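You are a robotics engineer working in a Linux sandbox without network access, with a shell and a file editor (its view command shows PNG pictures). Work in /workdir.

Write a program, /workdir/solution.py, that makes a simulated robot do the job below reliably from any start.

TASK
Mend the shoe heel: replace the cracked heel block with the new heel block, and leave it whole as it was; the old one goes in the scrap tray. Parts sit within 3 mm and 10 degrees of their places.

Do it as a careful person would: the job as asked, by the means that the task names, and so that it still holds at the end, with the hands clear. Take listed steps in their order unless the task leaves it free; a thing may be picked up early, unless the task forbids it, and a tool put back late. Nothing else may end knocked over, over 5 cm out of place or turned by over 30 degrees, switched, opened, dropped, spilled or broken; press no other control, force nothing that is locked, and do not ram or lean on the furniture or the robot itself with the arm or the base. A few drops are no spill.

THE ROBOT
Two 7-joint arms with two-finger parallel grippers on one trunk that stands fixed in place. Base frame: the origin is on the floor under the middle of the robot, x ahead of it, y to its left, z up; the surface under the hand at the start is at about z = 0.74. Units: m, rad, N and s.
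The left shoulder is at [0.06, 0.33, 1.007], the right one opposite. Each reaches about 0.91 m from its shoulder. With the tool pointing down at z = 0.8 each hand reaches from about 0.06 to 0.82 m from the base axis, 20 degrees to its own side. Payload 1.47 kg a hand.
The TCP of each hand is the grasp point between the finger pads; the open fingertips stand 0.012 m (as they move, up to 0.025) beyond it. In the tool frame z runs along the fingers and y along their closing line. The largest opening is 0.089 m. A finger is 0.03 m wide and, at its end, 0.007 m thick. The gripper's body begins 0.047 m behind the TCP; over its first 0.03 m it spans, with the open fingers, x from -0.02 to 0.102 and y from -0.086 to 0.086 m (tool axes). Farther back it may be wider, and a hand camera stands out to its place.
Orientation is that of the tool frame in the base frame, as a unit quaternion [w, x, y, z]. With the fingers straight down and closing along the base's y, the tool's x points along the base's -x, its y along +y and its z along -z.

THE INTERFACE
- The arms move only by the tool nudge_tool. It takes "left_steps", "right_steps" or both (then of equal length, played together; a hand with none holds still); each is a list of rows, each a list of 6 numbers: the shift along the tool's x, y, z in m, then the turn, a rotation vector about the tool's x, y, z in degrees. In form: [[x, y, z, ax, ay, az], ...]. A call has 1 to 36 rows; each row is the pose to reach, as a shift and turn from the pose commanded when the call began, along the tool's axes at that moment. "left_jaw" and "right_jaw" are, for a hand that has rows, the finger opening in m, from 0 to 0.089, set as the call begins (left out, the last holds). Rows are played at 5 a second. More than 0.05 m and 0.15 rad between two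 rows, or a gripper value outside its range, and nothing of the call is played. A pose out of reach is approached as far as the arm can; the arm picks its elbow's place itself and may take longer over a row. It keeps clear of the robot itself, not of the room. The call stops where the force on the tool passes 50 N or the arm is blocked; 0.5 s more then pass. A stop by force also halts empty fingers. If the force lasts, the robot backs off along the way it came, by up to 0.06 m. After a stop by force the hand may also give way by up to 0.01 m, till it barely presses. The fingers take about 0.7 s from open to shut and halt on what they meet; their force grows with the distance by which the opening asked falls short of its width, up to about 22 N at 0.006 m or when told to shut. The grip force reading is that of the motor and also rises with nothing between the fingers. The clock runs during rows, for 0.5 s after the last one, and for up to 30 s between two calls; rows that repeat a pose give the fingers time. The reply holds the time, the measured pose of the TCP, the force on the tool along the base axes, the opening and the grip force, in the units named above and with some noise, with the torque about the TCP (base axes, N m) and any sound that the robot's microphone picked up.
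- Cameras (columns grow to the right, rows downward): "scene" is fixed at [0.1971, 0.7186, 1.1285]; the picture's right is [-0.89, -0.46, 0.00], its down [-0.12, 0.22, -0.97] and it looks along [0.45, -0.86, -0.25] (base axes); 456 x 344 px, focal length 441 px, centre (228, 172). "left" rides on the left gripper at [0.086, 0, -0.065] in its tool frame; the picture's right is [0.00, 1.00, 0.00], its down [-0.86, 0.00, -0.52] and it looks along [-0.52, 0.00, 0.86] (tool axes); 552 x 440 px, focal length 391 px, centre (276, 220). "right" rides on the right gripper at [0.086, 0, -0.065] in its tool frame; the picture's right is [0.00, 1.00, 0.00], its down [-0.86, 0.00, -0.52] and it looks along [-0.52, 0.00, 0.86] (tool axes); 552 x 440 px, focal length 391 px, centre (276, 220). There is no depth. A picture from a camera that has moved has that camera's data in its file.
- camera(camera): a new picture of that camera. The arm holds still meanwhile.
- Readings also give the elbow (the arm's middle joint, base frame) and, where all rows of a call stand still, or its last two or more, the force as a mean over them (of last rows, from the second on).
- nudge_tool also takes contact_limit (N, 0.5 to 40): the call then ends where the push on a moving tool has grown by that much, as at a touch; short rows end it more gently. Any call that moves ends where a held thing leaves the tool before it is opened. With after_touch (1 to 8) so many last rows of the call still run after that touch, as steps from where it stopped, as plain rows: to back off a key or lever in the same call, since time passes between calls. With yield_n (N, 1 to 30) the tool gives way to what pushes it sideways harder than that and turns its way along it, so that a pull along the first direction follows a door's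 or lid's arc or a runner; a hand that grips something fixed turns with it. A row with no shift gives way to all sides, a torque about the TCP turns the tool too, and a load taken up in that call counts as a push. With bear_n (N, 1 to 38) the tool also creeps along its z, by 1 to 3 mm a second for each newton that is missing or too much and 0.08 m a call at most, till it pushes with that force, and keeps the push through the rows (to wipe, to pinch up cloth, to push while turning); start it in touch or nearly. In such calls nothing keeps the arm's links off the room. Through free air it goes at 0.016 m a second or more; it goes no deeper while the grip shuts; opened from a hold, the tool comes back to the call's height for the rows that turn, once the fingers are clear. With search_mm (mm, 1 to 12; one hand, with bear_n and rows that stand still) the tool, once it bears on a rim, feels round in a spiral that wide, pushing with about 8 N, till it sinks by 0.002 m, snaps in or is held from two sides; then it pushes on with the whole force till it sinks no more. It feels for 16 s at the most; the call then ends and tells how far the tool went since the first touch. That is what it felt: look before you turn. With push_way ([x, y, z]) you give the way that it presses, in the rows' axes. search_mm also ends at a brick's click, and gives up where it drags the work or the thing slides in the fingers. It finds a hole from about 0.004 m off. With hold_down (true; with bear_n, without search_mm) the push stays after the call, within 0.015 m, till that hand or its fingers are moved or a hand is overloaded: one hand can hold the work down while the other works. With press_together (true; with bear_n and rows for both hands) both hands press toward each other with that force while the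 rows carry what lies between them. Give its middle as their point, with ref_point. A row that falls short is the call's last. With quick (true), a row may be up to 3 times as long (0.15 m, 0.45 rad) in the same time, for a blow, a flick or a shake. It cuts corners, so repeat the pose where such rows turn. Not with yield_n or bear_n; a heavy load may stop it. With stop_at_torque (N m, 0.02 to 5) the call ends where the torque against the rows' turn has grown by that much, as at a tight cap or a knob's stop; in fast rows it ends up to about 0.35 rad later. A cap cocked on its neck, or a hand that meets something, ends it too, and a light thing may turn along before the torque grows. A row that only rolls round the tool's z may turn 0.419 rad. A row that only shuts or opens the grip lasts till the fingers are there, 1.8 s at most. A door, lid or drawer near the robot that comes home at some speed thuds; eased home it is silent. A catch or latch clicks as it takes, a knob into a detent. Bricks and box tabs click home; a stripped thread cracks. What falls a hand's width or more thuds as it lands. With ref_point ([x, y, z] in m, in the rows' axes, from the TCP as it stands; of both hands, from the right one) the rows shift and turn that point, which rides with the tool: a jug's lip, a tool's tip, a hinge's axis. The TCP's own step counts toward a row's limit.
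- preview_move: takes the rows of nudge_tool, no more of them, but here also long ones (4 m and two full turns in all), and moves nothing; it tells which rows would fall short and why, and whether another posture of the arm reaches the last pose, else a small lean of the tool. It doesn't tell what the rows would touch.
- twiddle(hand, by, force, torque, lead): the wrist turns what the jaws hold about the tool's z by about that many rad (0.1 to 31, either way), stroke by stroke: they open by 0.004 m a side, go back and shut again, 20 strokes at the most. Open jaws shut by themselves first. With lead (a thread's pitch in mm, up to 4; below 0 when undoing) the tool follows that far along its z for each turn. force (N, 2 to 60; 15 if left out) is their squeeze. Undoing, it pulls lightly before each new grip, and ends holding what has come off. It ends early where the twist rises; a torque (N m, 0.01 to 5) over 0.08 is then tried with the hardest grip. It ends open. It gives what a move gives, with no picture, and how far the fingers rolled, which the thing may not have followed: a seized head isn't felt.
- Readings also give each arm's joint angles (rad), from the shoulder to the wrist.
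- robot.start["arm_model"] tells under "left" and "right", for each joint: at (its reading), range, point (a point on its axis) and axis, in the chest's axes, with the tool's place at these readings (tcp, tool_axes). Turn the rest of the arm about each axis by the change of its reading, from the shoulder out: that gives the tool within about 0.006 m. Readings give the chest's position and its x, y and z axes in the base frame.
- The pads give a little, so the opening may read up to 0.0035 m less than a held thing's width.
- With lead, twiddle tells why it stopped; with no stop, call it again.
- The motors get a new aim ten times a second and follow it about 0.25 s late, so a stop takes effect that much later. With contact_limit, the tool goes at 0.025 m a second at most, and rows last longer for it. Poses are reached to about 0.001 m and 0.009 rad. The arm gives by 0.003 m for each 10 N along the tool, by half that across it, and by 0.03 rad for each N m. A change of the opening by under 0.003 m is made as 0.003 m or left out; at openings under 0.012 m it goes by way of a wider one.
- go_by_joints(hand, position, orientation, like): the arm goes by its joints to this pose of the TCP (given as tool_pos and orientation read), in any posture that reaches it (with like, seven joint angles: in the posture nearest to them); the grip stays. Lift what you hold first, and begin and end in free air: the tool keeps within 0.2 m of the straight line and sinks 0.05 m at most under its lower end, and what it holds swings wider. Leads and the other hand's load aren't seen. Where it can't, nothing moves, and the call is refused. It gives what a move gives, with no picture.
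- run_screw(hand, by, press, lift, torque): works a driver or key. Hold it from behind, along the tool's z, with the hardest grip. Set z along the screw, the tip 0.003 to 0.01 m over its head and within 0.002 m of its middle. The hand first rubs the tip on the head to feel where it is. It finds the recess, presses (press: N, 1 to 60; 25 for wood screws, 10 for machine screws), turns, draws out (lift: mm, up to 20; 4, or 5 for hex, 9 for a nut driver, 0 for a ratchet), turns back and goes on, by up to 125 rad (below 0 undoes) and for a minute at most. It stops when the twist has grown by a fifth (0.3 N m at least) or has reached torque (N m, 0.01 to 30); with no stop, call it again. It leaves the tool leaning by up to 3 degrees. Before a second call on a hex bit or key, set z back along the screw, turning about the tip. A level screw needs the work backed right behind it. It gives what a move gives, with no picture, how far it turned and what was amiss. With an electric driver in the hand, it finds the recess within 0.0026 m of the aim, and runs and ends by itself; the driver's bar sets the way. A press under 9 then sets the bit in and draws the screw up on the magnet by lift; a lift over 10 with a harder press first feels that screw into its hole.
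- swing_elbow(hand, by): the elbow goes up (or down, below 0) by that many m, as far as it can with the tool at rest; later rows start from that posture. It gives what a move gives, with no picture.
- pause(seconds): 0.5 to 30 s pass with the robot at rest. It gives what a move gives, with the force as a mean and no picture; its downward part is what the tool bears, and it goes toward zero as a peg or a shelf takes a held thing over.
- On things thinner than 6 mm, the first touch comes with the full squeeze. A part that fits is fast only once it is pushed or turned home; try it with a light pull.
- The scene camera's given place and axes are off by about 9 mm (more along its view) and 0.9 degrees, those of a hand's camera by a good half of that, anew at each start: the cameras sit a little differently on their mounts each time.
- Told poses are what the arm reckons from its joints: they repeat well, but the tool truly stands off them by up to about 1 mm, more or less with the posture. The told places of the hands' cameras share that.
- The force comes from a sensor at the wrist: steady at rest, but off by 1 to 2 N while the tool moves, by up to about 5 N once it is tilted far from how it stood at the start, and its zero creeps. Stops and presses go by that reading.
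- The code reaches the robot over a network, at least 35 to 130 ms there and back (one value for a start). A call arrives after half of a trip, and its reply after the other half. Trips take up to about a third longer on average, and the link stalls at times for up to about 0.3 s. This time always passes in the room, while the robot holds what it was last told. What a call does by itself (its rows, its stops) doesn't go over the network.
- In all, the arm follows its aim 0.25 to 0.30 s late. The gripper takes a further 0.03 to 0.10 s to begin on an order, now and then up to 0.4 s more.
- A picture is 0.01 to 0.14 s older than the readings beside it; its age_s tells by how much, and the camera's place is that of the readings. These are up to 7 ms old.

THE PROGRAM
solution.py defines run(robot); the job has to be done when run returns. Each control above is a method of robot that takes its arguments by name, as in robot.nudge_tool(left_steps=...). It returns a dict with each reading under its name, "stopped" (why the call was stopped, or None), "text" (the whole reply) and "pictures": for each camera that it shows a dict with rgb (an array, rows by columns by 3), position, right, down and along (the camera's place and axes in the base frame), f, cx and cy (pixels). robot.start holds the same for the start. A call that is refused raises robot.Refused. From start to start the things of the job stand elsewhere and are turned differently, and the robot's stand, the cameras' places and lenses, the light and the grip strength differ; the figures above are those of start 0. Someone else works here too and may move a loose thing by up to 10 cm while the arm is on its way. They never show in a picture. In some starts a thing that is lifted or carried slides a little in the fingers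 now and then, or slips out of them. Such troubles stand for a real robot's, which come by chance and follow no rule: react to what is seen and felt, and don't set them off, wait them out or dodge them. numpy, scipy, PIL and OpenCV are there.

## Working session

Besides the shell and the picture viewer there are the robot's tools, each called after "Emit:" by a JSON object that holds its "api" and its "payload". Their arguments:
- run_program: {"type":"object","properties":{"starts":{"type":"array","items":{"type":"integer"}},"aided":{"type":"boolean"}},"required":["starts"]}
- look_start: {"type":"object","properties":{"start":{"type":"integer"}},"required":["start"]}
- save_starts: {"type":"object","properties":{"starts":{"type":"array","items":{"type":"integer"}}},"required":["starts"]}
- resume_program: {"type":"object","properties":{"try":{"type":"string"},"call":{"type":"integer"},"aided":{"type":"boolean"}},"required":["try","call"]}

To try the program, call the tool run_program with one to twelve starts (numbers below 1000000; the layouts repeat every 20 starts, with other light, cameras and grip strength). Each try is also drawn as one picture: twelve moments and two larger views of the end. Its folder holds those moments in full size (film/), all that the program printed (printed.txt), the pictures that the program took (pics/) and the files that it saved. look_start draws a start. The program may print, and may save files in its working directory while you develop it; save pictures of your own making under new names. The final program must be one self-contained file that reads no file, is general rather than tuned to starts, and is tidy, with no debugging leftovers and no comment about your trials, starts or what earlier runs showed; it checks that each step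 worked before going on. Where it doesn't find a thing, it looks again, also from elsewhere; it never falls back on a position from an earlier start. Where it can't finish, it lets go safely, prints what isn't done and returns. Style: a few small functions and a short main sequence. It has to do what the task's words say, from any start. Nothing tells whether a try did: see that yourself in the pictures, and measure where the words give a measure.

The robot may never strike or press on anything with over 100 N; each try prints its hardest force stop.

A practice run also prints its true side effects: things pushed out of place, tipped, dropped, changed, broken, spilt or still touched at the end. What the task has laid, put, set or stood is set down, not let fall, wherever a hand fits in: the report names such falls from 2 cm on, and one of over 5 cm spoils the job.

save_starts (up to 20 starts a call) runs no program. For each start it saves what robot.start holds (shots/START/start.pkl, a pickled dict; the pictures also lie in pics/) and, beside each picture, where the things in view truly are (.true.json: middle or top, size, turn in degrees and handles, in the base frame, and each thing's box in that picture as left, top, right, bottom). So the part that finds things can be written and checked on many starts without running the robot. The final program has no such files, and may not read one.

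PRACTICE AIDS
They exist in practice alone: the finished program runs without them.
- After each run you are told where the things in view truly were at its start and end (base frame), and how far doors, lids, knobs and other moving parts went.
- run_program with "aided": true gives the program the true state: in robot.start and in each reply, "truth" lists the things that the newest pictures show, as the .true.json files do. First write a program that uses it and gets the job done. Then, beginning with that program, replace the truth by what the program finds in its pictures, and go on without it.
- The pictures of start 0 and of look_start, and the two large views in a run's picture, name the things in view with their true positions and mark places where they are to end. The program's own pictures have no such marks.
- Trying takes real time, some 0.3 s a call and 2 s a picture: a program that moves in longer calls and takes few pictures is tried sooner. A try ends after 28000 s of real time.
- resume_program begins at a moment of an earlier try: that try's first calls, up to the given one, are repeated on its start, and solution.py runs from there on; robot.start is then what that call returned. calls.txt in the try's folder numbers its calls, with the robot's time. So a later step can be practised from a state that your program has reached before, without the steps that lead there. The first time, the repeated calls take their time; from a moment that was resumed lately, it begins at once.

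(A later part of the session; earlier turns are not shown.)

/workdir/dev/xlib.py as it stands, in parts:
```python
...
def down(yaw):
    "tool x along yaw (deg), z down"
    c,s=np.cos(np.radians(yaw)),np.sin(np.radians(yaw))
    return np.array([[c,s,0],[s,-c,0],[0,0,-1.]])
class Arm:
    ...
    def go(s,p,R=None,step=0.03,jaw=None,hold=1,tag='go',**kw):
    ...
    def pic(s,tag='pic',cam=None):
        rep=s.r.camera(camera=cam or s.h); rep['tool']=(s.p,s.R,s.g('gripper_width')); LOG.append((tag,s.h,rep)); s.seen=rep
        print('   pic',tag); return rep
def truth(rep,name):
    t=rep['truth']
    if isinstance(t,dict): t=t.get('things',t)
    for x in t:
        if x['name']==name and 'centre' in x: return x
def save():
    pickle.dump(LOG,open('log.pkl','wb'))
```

View /workdir/runs/004_start8/film.png

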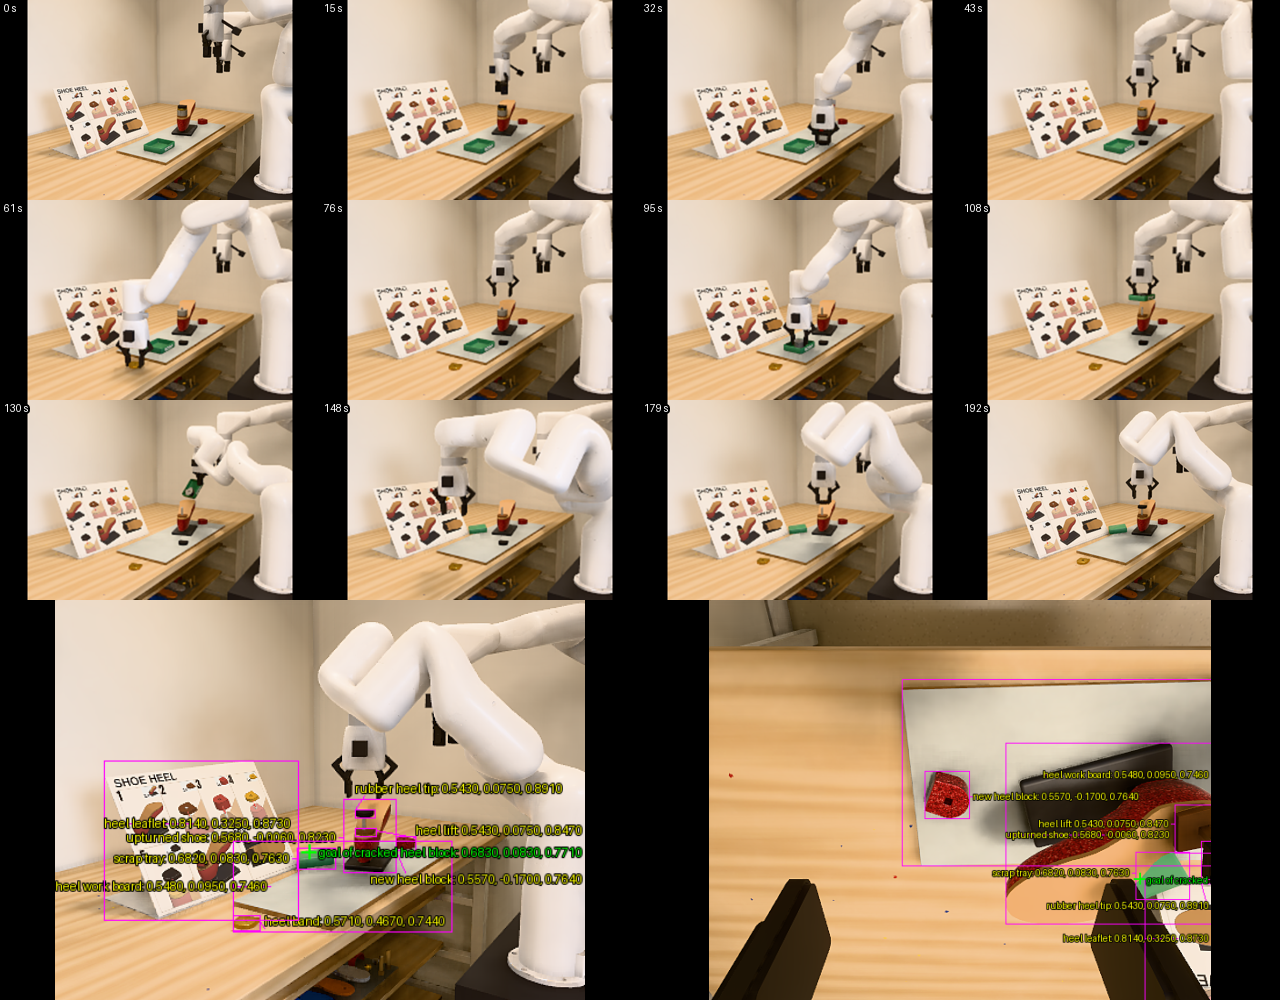

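```bash
cd /workdir; cat > dev/logm.py <<'E'
import sys,pickle,cv2,numpy as np
run=sys.argv[1]; cols=int(sys.argv[2]); idx=eval(sys.argv[3]) if len(sys.argv)>3 else None
log=[l for l in pickle.load(open(f'runs/{run}/log.pkl','rb')) if l[2].get('pictures')]
if idx is None:
    for i,l in enumerate(log): print(i,l[0],end=' | ')
    sys.exit()
ims=[]
for i in idx:
    im=list(log[i][2]['pictures'].values())[0]['rgb'][...,::-1].copy(); im=cv2.resize(im,(552,440))
    cv2.putText(im,f'{i} {log[i][0]}',(4,16),0,0.6,(255,0,0),2); ims.append(im)
while len(ims)%cols: ims.append(np.zeros_like(ims[0]))
cv2.imwrite('pics/m.png',np.vstack([np.hstack(ims[i:i+cols]) for i in range(0,len(ims),cols)]))
E
python3 dev/logm.py 004_start8 3; python3 dev/logm.py 004_start8 4 "[1,2,9,10,13,14,15,17,18,19,20,21,22,23,24,25]"
python3 - <<'E'
import pickle
log=[l for l in pickle.load(open('/workdir/runs/004_start8/log.pkl','rb'))]
prev=None
for i,l in enumerate(log):
    for t in l[2].get('truth',[]):
        if t['name']=='heel band' and t['centre']!=prev: prev=t['centre']; print(i,l[0],l[2].get('time_s'),prev,t['yaw'])
E
```

```text
0 tip_on | 1 tip_on | 2 tip_on | 3 tip_on | 4 tip_on | 5 tip_on | 6 tip_grip | 7 tip_hand | 8 tip_set | 9 tip_park | 10 tip_park | 11 tip_park | 12 band_on | 13 band_on | 14 band_grip | 15 band_hand | 16 band_set | 17 band_park | 18 band_park | 19 band_park | 20 old_on | 21 old_on | 22 old_grip | 23 old_hand | 24 post | 25 old_set | 26 old_park | 27 old_park | 28 old_park | 29 post | 30 post | 31 post | 32 new_park | 33 new_park | 34 new_grip | 35 new_hand | 36 post_new | 37 new_over | 38 new_mounted | 39 new_pushed | 40 new_on | 41 band_hand | 42 band_over | 43 band_mounted | 44 band_pushed | 45 band_on | 46 tip_hand | 47 tip_over | 48 tip_mounted | 49 tip_pushed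 | 50 tip_on | 0 go 3.6 [0.543, 0.075, 0.88] -73.0
41 go 54.5 [0.543, 0.076, 0.91] -73.0
42 band_hand None [0.543, 0.076, 0.909] -73.0
43 go 55.5 [0.543, 0.076, 0.94] -73.0
44 go 59.1 [0.5, 0.481, 0.939] -73.0
45 go 61.2 [0.5, 0.481, 0.752] -73.0
46 set 62.8 [0.501, 0.481, 0.745] -73.0
47 jaw 64.4 [0.501, 0.481, 0.744] -73.0
116 go 150.3 [0.56, 0.47, 0.745] -73.0
117 go 151.9 [0.571, 0.467, 0.744] -74.0
```

View /workdir/pics/m.png

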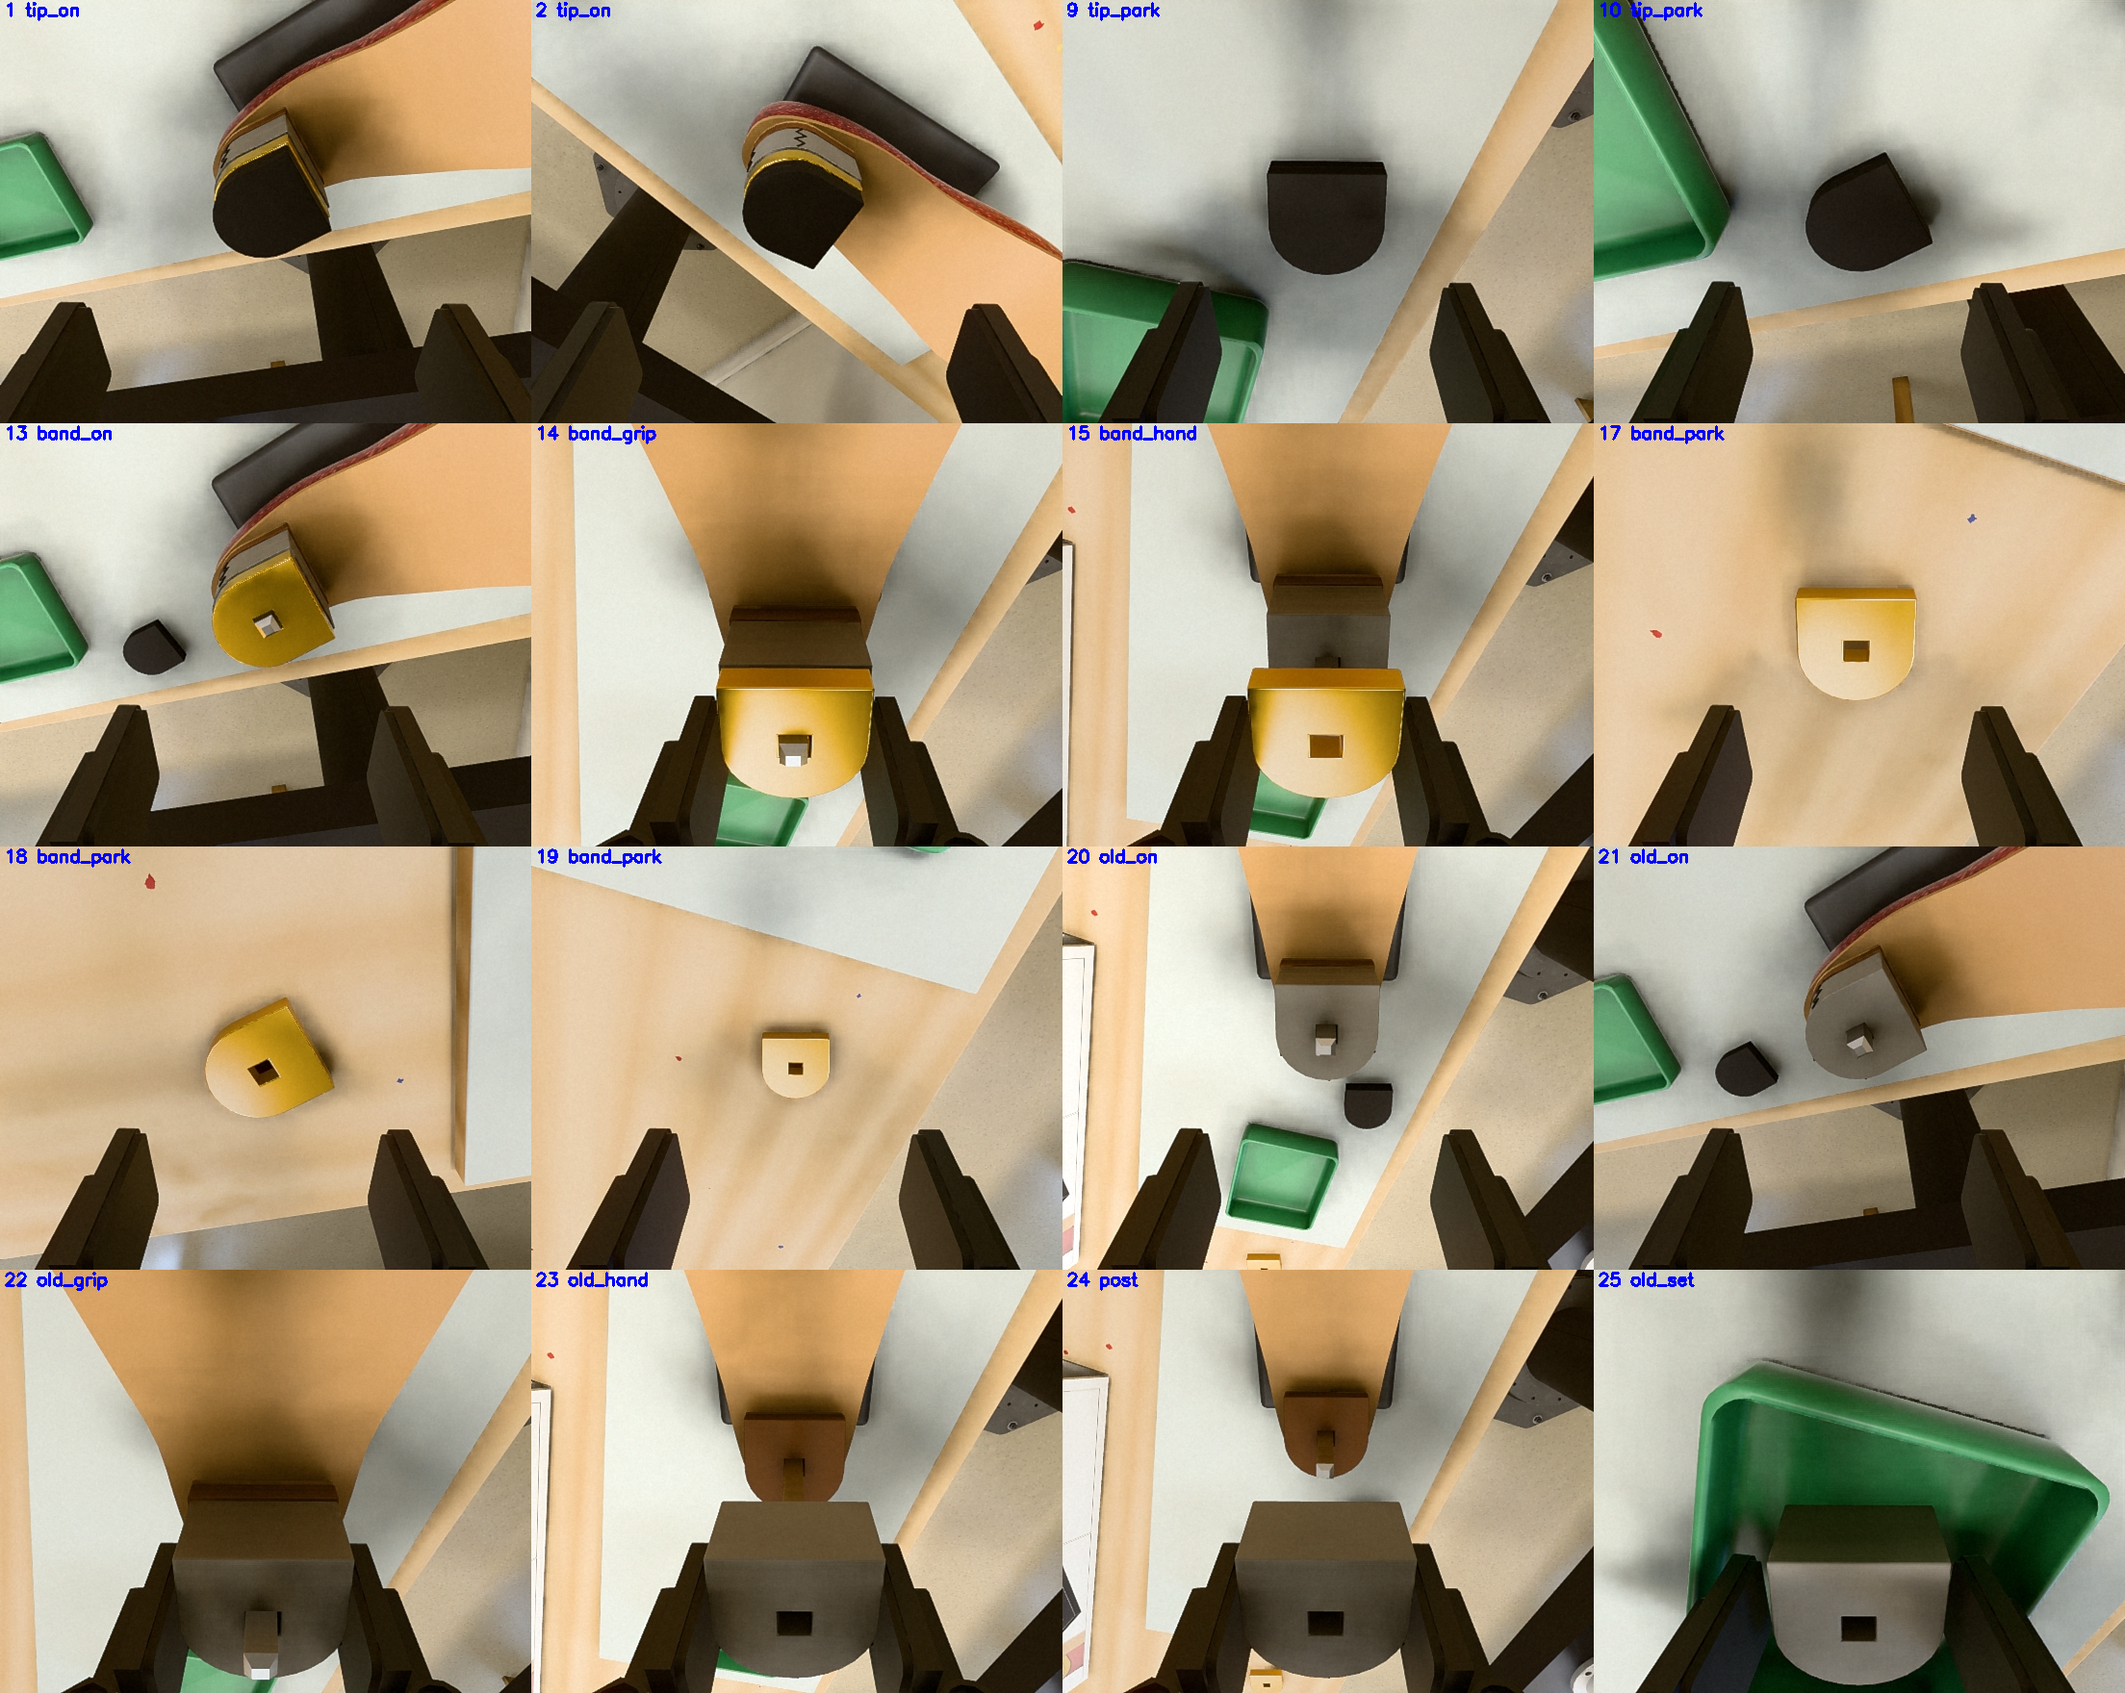

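```bash
cd /workdir; cat > dev/geo.py <<'E'
import pickle,numpy as np,cv2
from scipy.spatial.transform import Rotation as Rot
from scipy.optimize import least_squares
def pics(run):
    return [(l[0],l[2]) for l in pickle.load(open(f'runs/{run}/log.pkl','rb')) if l[2].get('pictures')]
def cam_of(p):
    R=np.c_[p['right'],p['down'],p['along']]; u,_,vt=np.linalg.svd(R); return u@vt,np.array(p['position'])
def project(p,c,P):
    R,t=cam_of(p); t=t+R@c[:3]; R=R@Rot.from_rotvec(c[3:6]).as_matrix()
    q=(P-t)@R; n=q[:,:2]/q[:,2:]; n=n*(1+c[7]*(n**2).sum(1,keepdims=True))
    return n*p['f']*(1+c[6])+[p['cx']-0.5,p['cy']-0.5],t
def outline(front,back,W,ra,n=14):
    "D outline: front x, back x (neg), width, radial semi-axis of the back"
    P=[];T=[];N=[];s=(np.arange(n)+.5)/n; cx=back+ra
    for u in s: P.append([front,(u-.5)*W*.9]);T.append([0,1]);N.append([1,0])
    for sg in (1,-1):
        for u in s[::2]: P.append([cx+(front-cx)*u*.95,sg*W/2]);T.append([1,0]);N.append([0,sg])
    for a in np.pi*(np.arange(2*n)+.5)/(2*n):
        P.append([cx-ra*np.sin(a),W/2*np.cos(a)]); t=np.array([-ra*np.cos(a),-W/2*np.sin(a)]);t/=np.linalg.norm(t);T.append(t);N.append([t[1],-t[0]])
    return np.array(P),np.array(T,float),np.array(N,float)
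def square(cx,s,n=4):
    P=[];T=[]
    for u in ((np.arange(n)+.5)/n-.5)*.75*s:
        P+=[[cx+s/2,u],[cx-s/2,u],[cx+u,s/2],[cx+u,-s/2]];T+=[[0,1],[0,1],[1,0],[1,0]]
    return np.array(P),np.array(T,float)
def z3(P,z): return np.c_[P,np.full(len(P),z)]
def measure(lab,uv,nrm,reach):
    s=np.arange(-reach-1,reach+1.01,0.25)
    q=(uv[:,None]+s[None,:,None]*nrm[:,None]).astype(np.float32)
    tg=np.c_[-nrm[:,1],nrm[:,0]].astype(np.float32)
    pr=sum(cv2.remap(lab,q[...,0]+k*tg[:,:1],q[...,1]+k*tg[:,1:],cv2.INTER_CUBIC,borderMode=cv2.BORDER_REPLICATE) for k in (-1,0,1))/3
    g=np.linalg.norm(pr[:,8:]-pr[:,:-8],axis=2)/2; ss=s[4:-4]
    i=np.clip((g*np.exp(-0.5*(ss/reach)**2)).argmax(1),1,len(ss)-2); r=np.arange(len(i))
    w=np.where(np.abs(ss[None]-ss[i][:,None])<=1.01,np.maximum(g-0.6*g[r,i][:,None],0),0)
    return (w*ss).sum(1)/(w.sum(1)+1e-9),g[r,i]
E
cat > dev/cal1.py <<'E'
import sys; sys.path.insert(0,'dev')
from geo import *
ps=pics('004_start8')
names='cx cy cz rx ry rz df k1 hx hy hyaw Ax Ay Ayaw Bx By Byaw'.split()
x0=dict(zip(names,[0]*8+[.543,.075,np.radians(-73),.4702,.1895,np.radians(-73),.501,.481,np.radians(-73)]))
for n,L,W in [('tip',.043,.041),('band',.045,.043),('old',.047,.045),('lift',.048,.046)]:
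    for e in 'tb':
        x0.update({n+e+'f':L/2,n+e+'b':-L/2,n+e+'w':W,n+e+'r':W/2})
x0.update(hole=.009,holex=0,ptop=.004,pz=.893,px=0,ohole=.009)
keys=list(x0); x=np.array([x0[k] for k in keys],float); xi=x.copy()
Z=dict(tip=(.885,.896),band=(.876,.885),old=(.851,.876),lift=(.843,.851))
obs=[(i,'tip','h',0) for i in range(6)]+[(i,'tip','A',.752-.885) for i in (9,10,11)]+[(i,'band','h',0) for i in (12,13)]+[(i,'band','B',.74-.876) for i in (17,18,19)]+[(i,'old','h',0) for i in (20,21)]+[(i,'lift','h',0) for i in (24,)]+[(i,'tip','A',.752-.885) for i in (13,20,21)]
def model(v,part,where,dz,campos):
    R=Rot.from_euler('z',v[where+'yaw']).as_matrix(); o=np.array([v[where+'x'],v[where+'y'],dz])
    P=[];T=[];V=[]
    for e,z in zip('bt',Z[part]):
        p,t,n=outline(*[v[part+e+k] for k in 'fbwr']); p=z3(p,z)@R.T+o; n=z3(n,0)@R.T
        d=campos-p; d/=np.linalg.norm(d,axis=1,keepdims=True)
        P.append(p);T.append(z3(t,0)@R.T);V.append((d*n).sum(1)>.2 if e=='b' else np.ones(len(p),bool))
    if part=='band' and where=='B':
        p,t=square(v['holex'],v['hole']);P.append(z3(p,Z[part][1])@R.T+o);T.append(z3(t,0)@R.T);V.append(np.ones(len(p),bool))
    if where=='h' and part!='tip':
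        p,t=square(v['px'],v['ptop'],2);P.append(z3(p,v['pz'])@R.T+o);T.append(z3(t,0)@R.T);V.append(np.ones(len(p),bool))
    return np.vstack(P),np.vstack(T),np.concatenate(V)
for reach in [12,8,5,3,2,2]:
    v=dict(zip(keys,x)); M=[]
    for i,part,where,dz in obs:
        p=ps[i][1]['pictures']['left']; lab=cv2.cvtColor(p['rgb'].astype(np.float32)/255,cv2.COLOR_RGB2Lab)
        P,T,V=model(v,part,where,dz,cam_of(p)[1]); uv,_=project(p,x[:8],P); t=project(p,x[:8],P+1e-4*T)[0]-uv; t/=np.linalg.norm(t,axis=1,keepdims=True); n=np.c_[-t[:,1],t[:,0]]
        off,g=measure(lab,uv,n,reach); M.append((p,uv+off[:,None]*n,n,V*np.clip(g/8,0,1)))
    def res(x):
        v=dict(zip(keys,x)); r=[]
        for (i,part,where,dz),(p,m,n,w) in zip(obs,M):
            P,_,_=model(v,part,where,dz,cam_of(p)[1]); r.append(((project(p,x[:8],P)[0]-m)*n).sum(1)*w)
        pr=(x-xi)/0.02; pr[17:]=(x-xi)[17:]/(0.002 if reach<5 else 0.00002); pr[6:8]=x[6:8]/(0.05 if reach<5 else 1e-4)
        return np.concatenate(r+[pr])
    o=least_squares(res,x,loss='soft_l1',f_scale=0.4,x_scale=1e-3,max_nfev=15); x=o.x
    print(reach,np.median(np.abs(o.fun[o.fun!=0])))
print({k:round(float(a)*1000,2) for k,a in zip(keys,x)})
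v=dict(zip(keys,x)); ims=[]
for i,part,where,dz in obs[:16]:
    p=ps[i][1]['pictures']['left']; P,T,V=model(v,part,where,dz,cam_of(p)[1]); uv,_=project(p,x[:8],P)
    c=uv.mean(0).astype(int)-80; im=cv2.resize(p['rgb'][c[1]:c[1]+160,c[0]:c[0]+160],None,fx=3,fy=3,interpolation=cv2.INTER_CUBIC)
    for q in uv[V]: cv2.circle(im,tuple((((q-c+.5)*3-.5)*16).astype(int)),20,(0,255,255),-1,16,4)
    ims.append(im)
cv2.imwrite('pics/m.png',np.vstack([np.hstack(ims[i:i+4]) for i in range(0,16,4)])[...,::-1])
E
time python3 dev/cal1.py
```

```text
12 0.6565464138273756
8 0.553377748445602
5 0.4673997816011381
3 0.31696347584810225
2 0.2637125415077327
2 0.25552044810029295
{'cx': 0.05, 'cy': -0.66, 'cz': 4.5, 'rx': 4.05, 'ry': 3.53, 'rz': -4.76, 'df': 3.9, 'k1': -52.04, 'hx': 542.7, 'hy': 75.26, 'hyaw': -1278.12, 'Ax': 470.14, 'Ay': 189.92, 'Ayaw': -1276.53, 'Bx': 500.73, 'By': 480.74, 'Byaw': -1272.62, 'tiptf': 21.42, 'tiptb': -21.32, 'tiptw': 40.57, 'tiptr': 19.65, 'tipbf': 21.36, 'tipbb': -21.24, 'tipbw': 40.06, 'tipbr': 20.19, 'bandtf': 22.3, 'bandtb': -21.98, 'bandtw': 41.44, 'bandtr': 19.37, 'bandbf': 21.9, 'bandbb': -22.91, 'bandbw': 41.73, 'bandbr': 21.0, 'oldtf': 23.0, 'oldtb': -23.07, 'oldtw': 43.99, 'oldtr': 20.97, 'oldbf': 23.01, 'oldbb': -23.99, 'oldbw': 42.97, 'oldbr': 22.09, 'lifttf': 23.84, 'lifttb': -23.85, 'lifttw': 46.28, 'lifttr': 24.26, 'liftbf': 24.18, 'liftbb': -24.0, 'liftbw': 46.0, 'liftbr': 23.0, 'hole': 9.11, 'holex': 0.9, 'ptop': 4.1, 'pz': 890.42, 'px': 0.65, 'ohole': 9.0}
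real	0m35.265s
user	0m40.426s
sys	0m0.228s
```

View /workdir/pics/m.png

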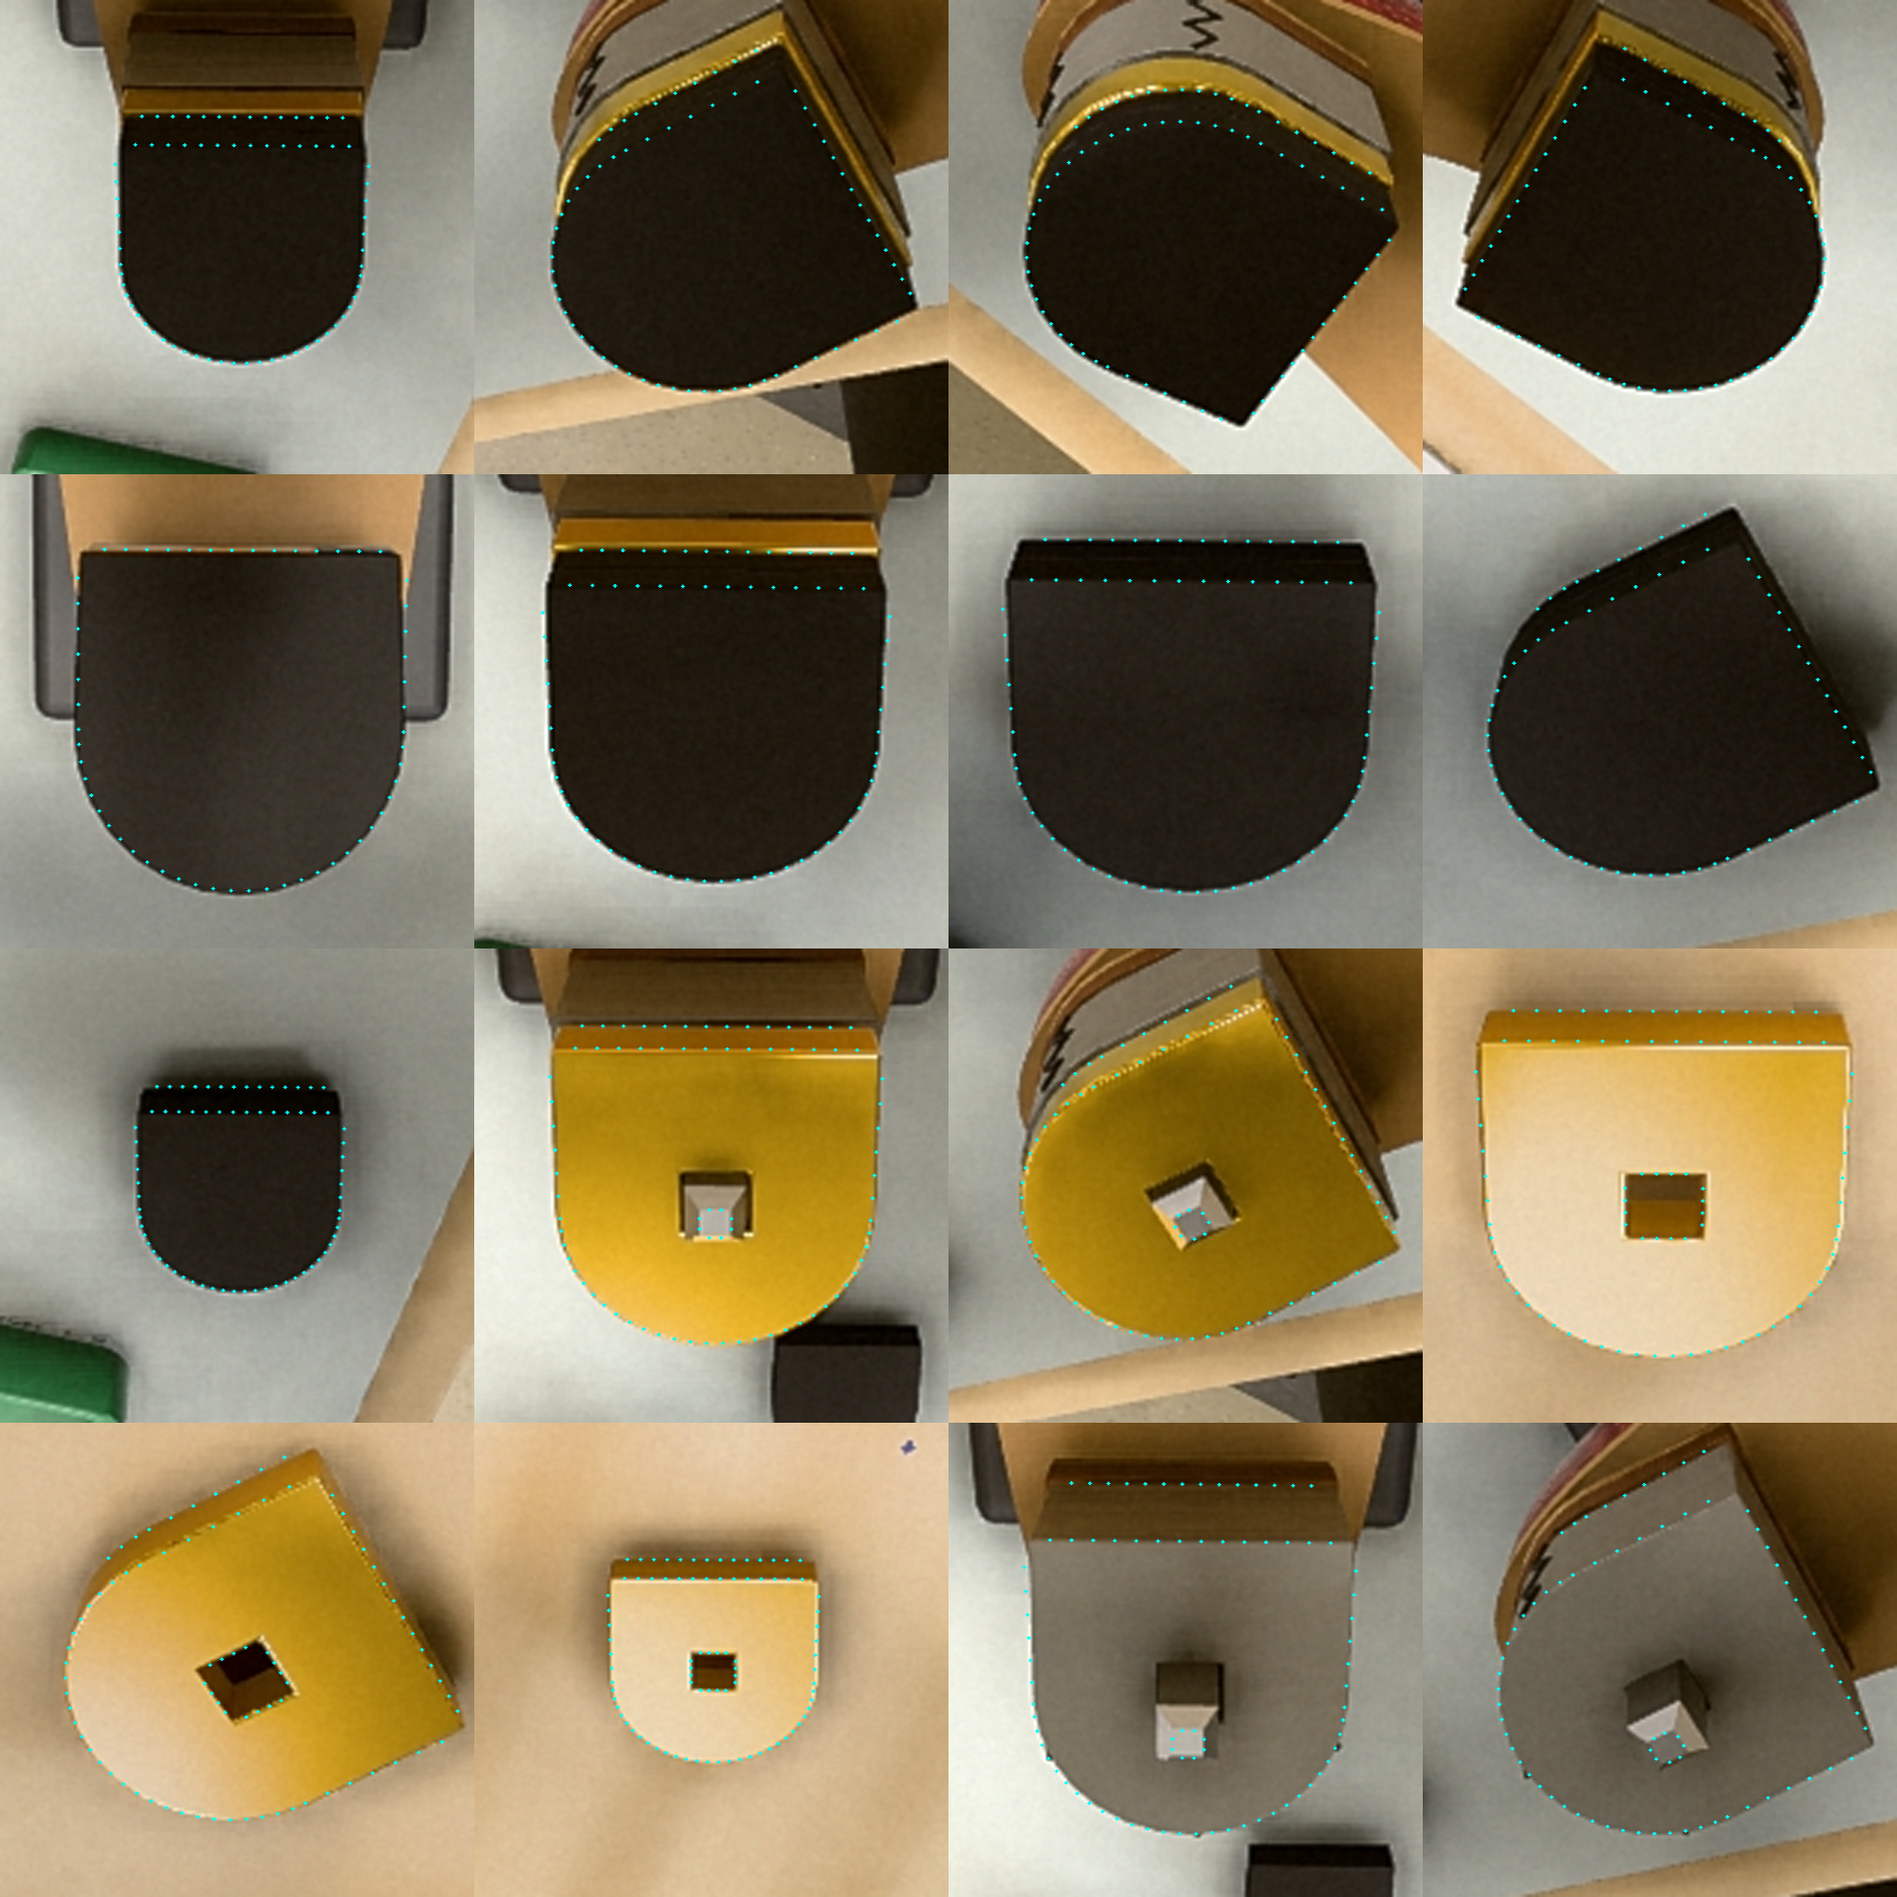

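```bash
cd /workdir; cat > dev/dist.py <<'E'
import sys; sys.path.insert(0,'dev')
from geo import *
for s in [0,2,3,9,10,11,12,13,15,17,18]:
  d=pickle.load(open(f'shots/{s}/start.pkl','rb'))
  for c in ['left','right']:
    p=d['pictures'][c]; lab=cv2.cvtColor(p['rgb'].astype(np.float32)/255,cv2.COLOR_RGB2Lab)
    L=cv2.GaussianBlur(lab[...,0],(0,0),1); g=np.gradient(L,axis=0)[:170,150:400].mean(1); v=g.argmax()
    if v<6: continue
    u=np.arange(8,545,4.); co=np.polyfit(u-276,np.full(len(u),v),2)
    for reach in (6,3,2):
        uv=np.c_[u,np.polyval(co,u-276)]; off,gg=measure(lab,uv,np.tile([0,1.],(len(u),1)),reach); y=uv[:,1]+off
        o=least_squares(lambda c:np.polyval(c*[1e-5,1e-2,1],u-276)-y,co/[1e-5,1e-2,1],loss='cauchy',f_scale=.3); co=o.x*[1e-5,1e-2,1]
    print(s,c,'row',v,'k1 %.4f'%(co[0]*390.6**2/(v-220)),'res %.2f'%np.median(abs(o.fun)), p['f'], d[c+'_gripper_width'])
ims=[]
for s in [8,0,16,17]:
    d=pickle.load(open(f'shots/{s}/start.pkl','rb'))
    im=d['pictures']['right']['rgb'][280:]; im=(255*(im/255.)**0.5).astype(np.uint8)
    ims.append(cv2.resize(im,None,fx=3,fy=3,interpolation=cv2.INTER_CUBIC))
cv2.imwrite('pics/m.png',np.vstack(ims)[...,::-1])
E
python3 dev/dist.py
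```

```text
0 left row 103 k1 0.0019 res 0.09 390.6 0.0888
0 right row 75 k1 -0.0124 res 0.12 390.6 0.0888
2 left row 62 k1 0.0103 res 0.13 390.6 0.0889
2 right row 90 k1 -0.0074 res 0.12 390.6 0.0889
3 left row 121 k1 0.0074 res 0.06 390.6 0.0888
3 right row 166 k1 -0.0183 res 0.12 390.6 0.0888
9 left row 134 k1 -0.0043 res 0.12 390.6 0.0888
9 right row 136 k1 -0.0060 res 0.07 390.6 0.0888
10 left row 70 k1 -0.0047 res 0.10 390.6 0.0889
10 right row 109 k1 -0.0079 res 0.08 390.6 0.0889
11 left row 67 k1 0.0042 res 0.09 390.6 0.0887
11 right row 107 k1 -0.0089 res 0.07 390.6 0.0887
12 left row 117 k1 -0.0021 res 0.08 390.6 0.0888
12 right row 80 k1 0.0178 res 0.10 390.6 0.0888
13 right row 93 k1 -0.0603 res 0.45 390.6 0.0887
15 left row 21 k1 -0.0018 res 0.12 390.6 0.0887
15 right row 51 k1 -0.0036 res 0.07 390.6 0.0887
17 left row 107 k1 0.0079 res 0.08 390.6 0.0887
17 right row 120 k1 -0.0055 res 0.08 390.6 0.0887
18 left row 117 k1 0.0063 res 0.06 390.6 0.0888
18 right row 85 k1 0.0016 res 0.04 390.6 0.0888
```

View /workdir/pics/m.png

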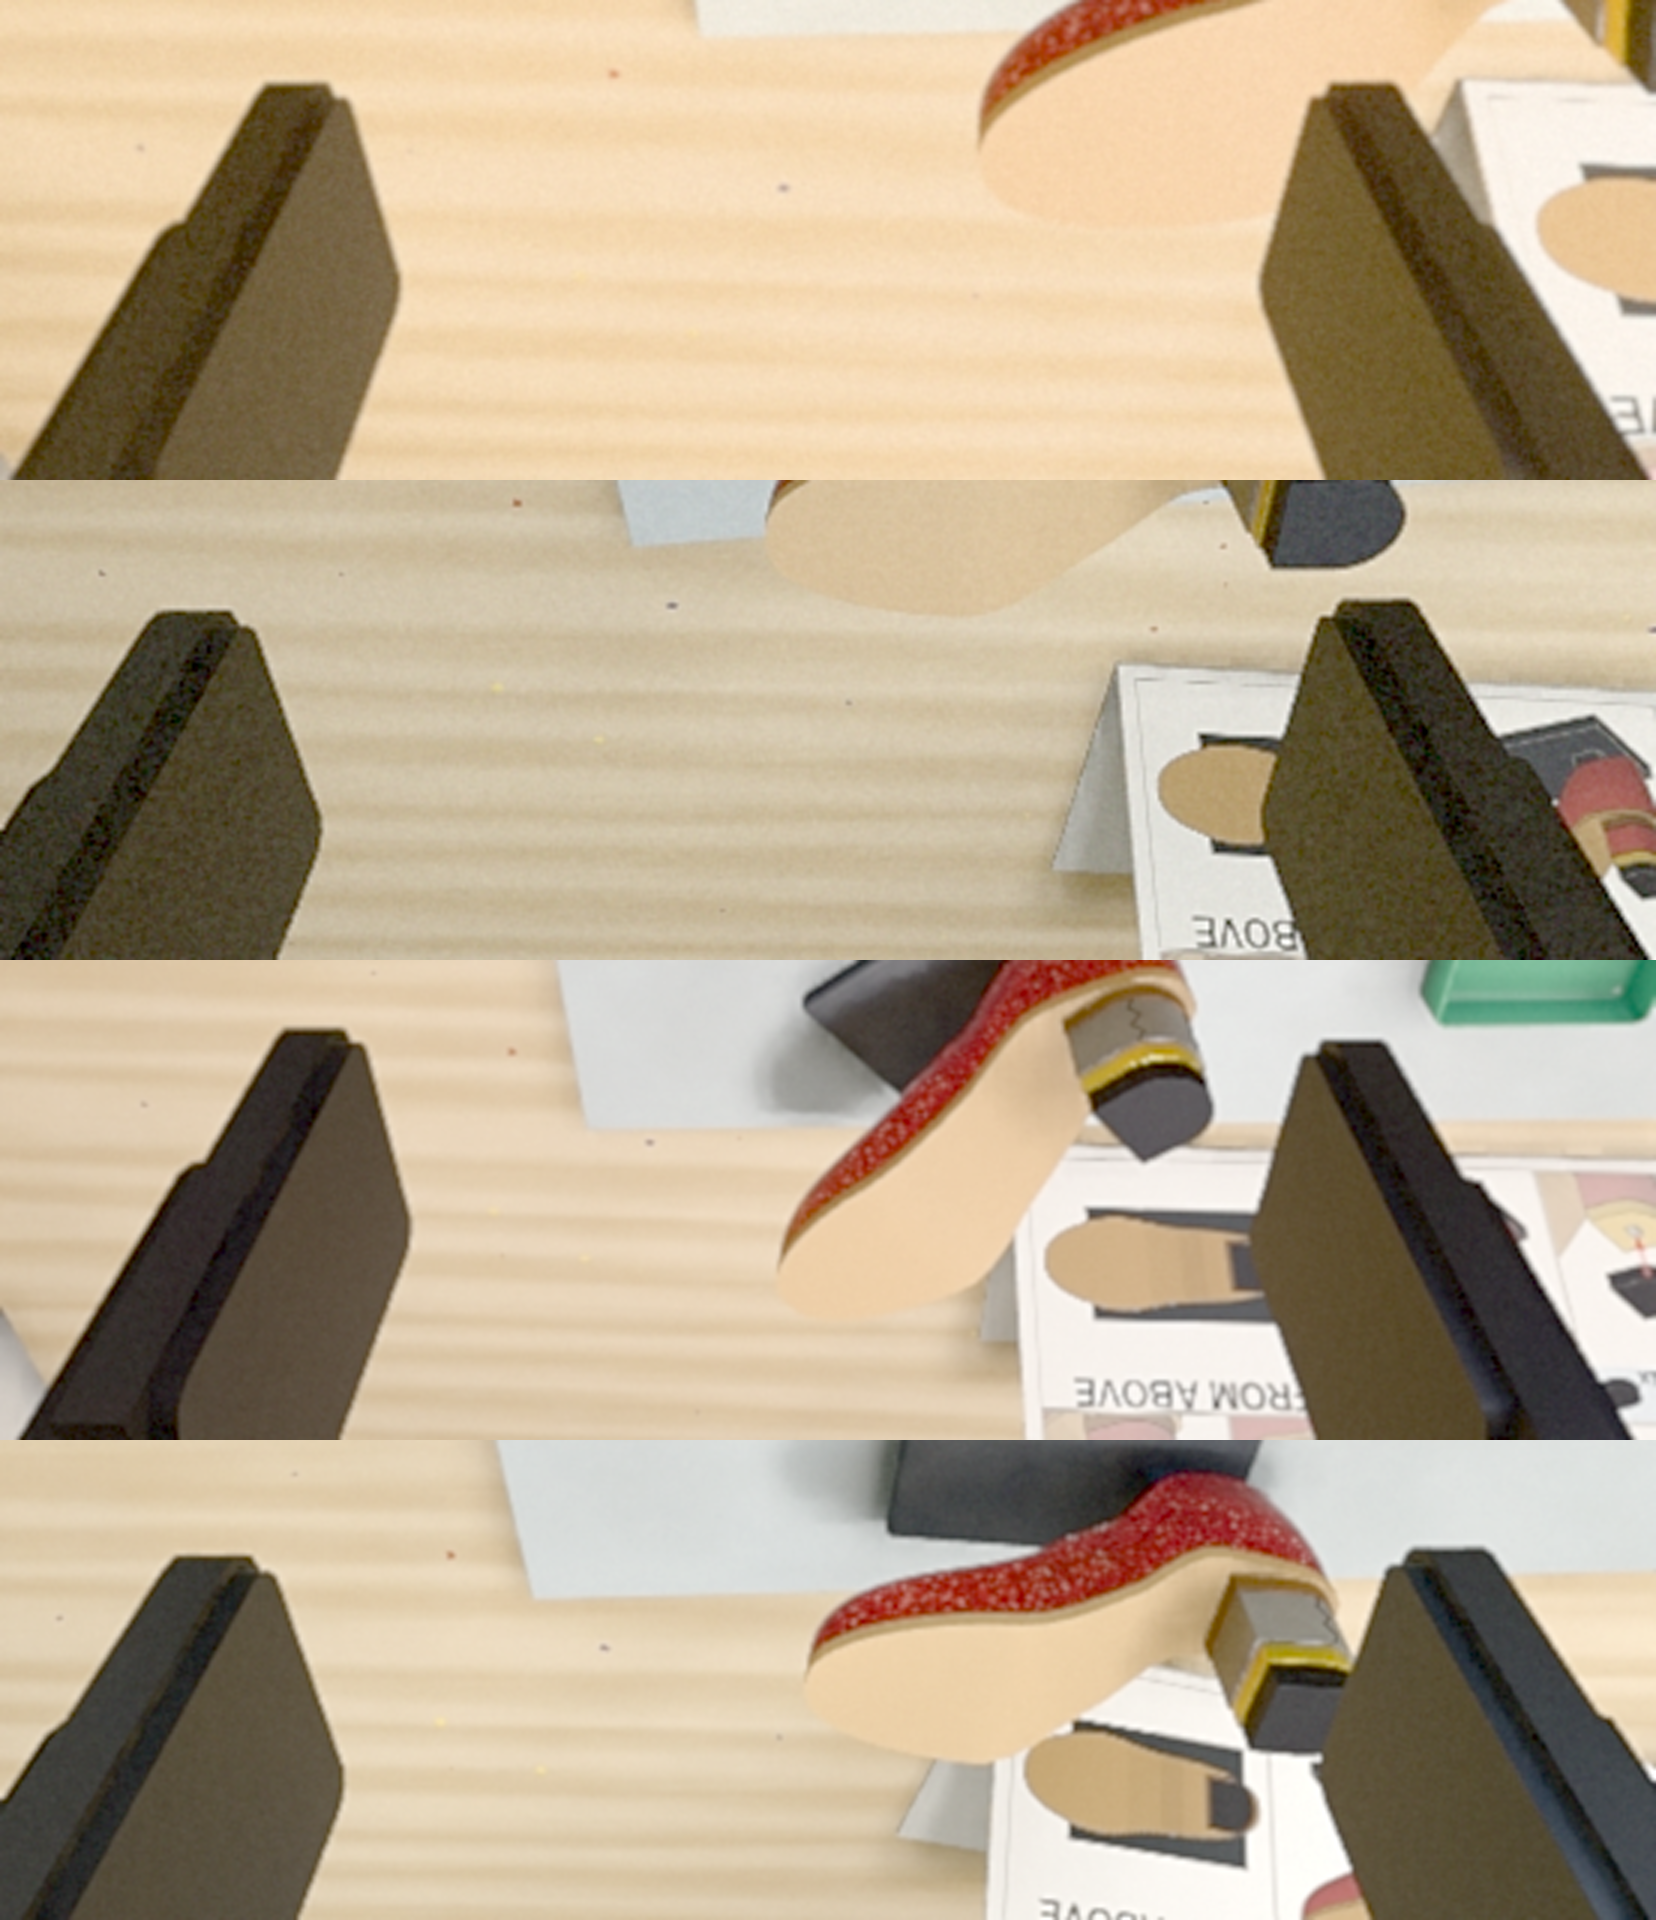

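```bash
cd /workdir; cat > dev/x3.py <<'E'
def run(robot):
    try: main(robot)
    finally: save()
def view(L,c,yaw,dist=0.16,tag='view',tilt=0,jaw=None):
    R=down(yaw)@Rot.from_euler('y',tilt,degrees=True).as_matrix()
    L.go(np.array(c)-R@(np.array([0.086,0,-0.065])+dist*np.array([-0.517,0,0.856])),R,jaw=jaw,hold=4); return L.pic(tag)
def main(robot):
    L=Arm(robot,'left'); R=Arm(robot,'right')
    t=truth(robot.start,'rubber heel tip'); c=np.array(t['centre']); yaw=t['yaw']
    nb=truth(robot.start,'new heel block'); n=np.array(nb['centre'])
    R.go([0.33,-0.36,1.15],down(180)); R.pic('survey')
    L.go([0.33,0.32,1.16],down(180)); L.pic('survey')
    L.go([0.36,0.05,1.16],down(180)); L.pic('survey')
    top=np.r_[c[:2],0.896]
    view(L,top,180,0.25,'tip_on'); view(L,top,200,0.16,'tip_on',jaw=0.065); view(L,top,yaw,0.2,'tip_on',jaw=0.045); view(L,top,yaw+70,0.16,'tip_on',jaw=0.02); view(L,top,yaw+100,0.16,'tip_on',tilt=15,jaw=0.089)
    view(L,top,yaw,0.16,'tip_on',tilt=-25); view(L,top,yaw,0.16,'tip_on',tilt=15); view(L,top,yaw,0.14,'tip_on',jaw=0.065)
    L.go([0.45,0.2,1.1]); L.go([0.33,0.4,1.12],down(200))
    view(R,n,180,0.30,'new',jaw=0.089); view(R,n,150,0.18,'new'); view(R,n,90,0.18,'new',jaw=0.065); view(R,n,0,0.18,'new',jaw=0.089)
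E
cat dev/xlib.py dev/x3.py > solution.py
```

```text
(no output)
```

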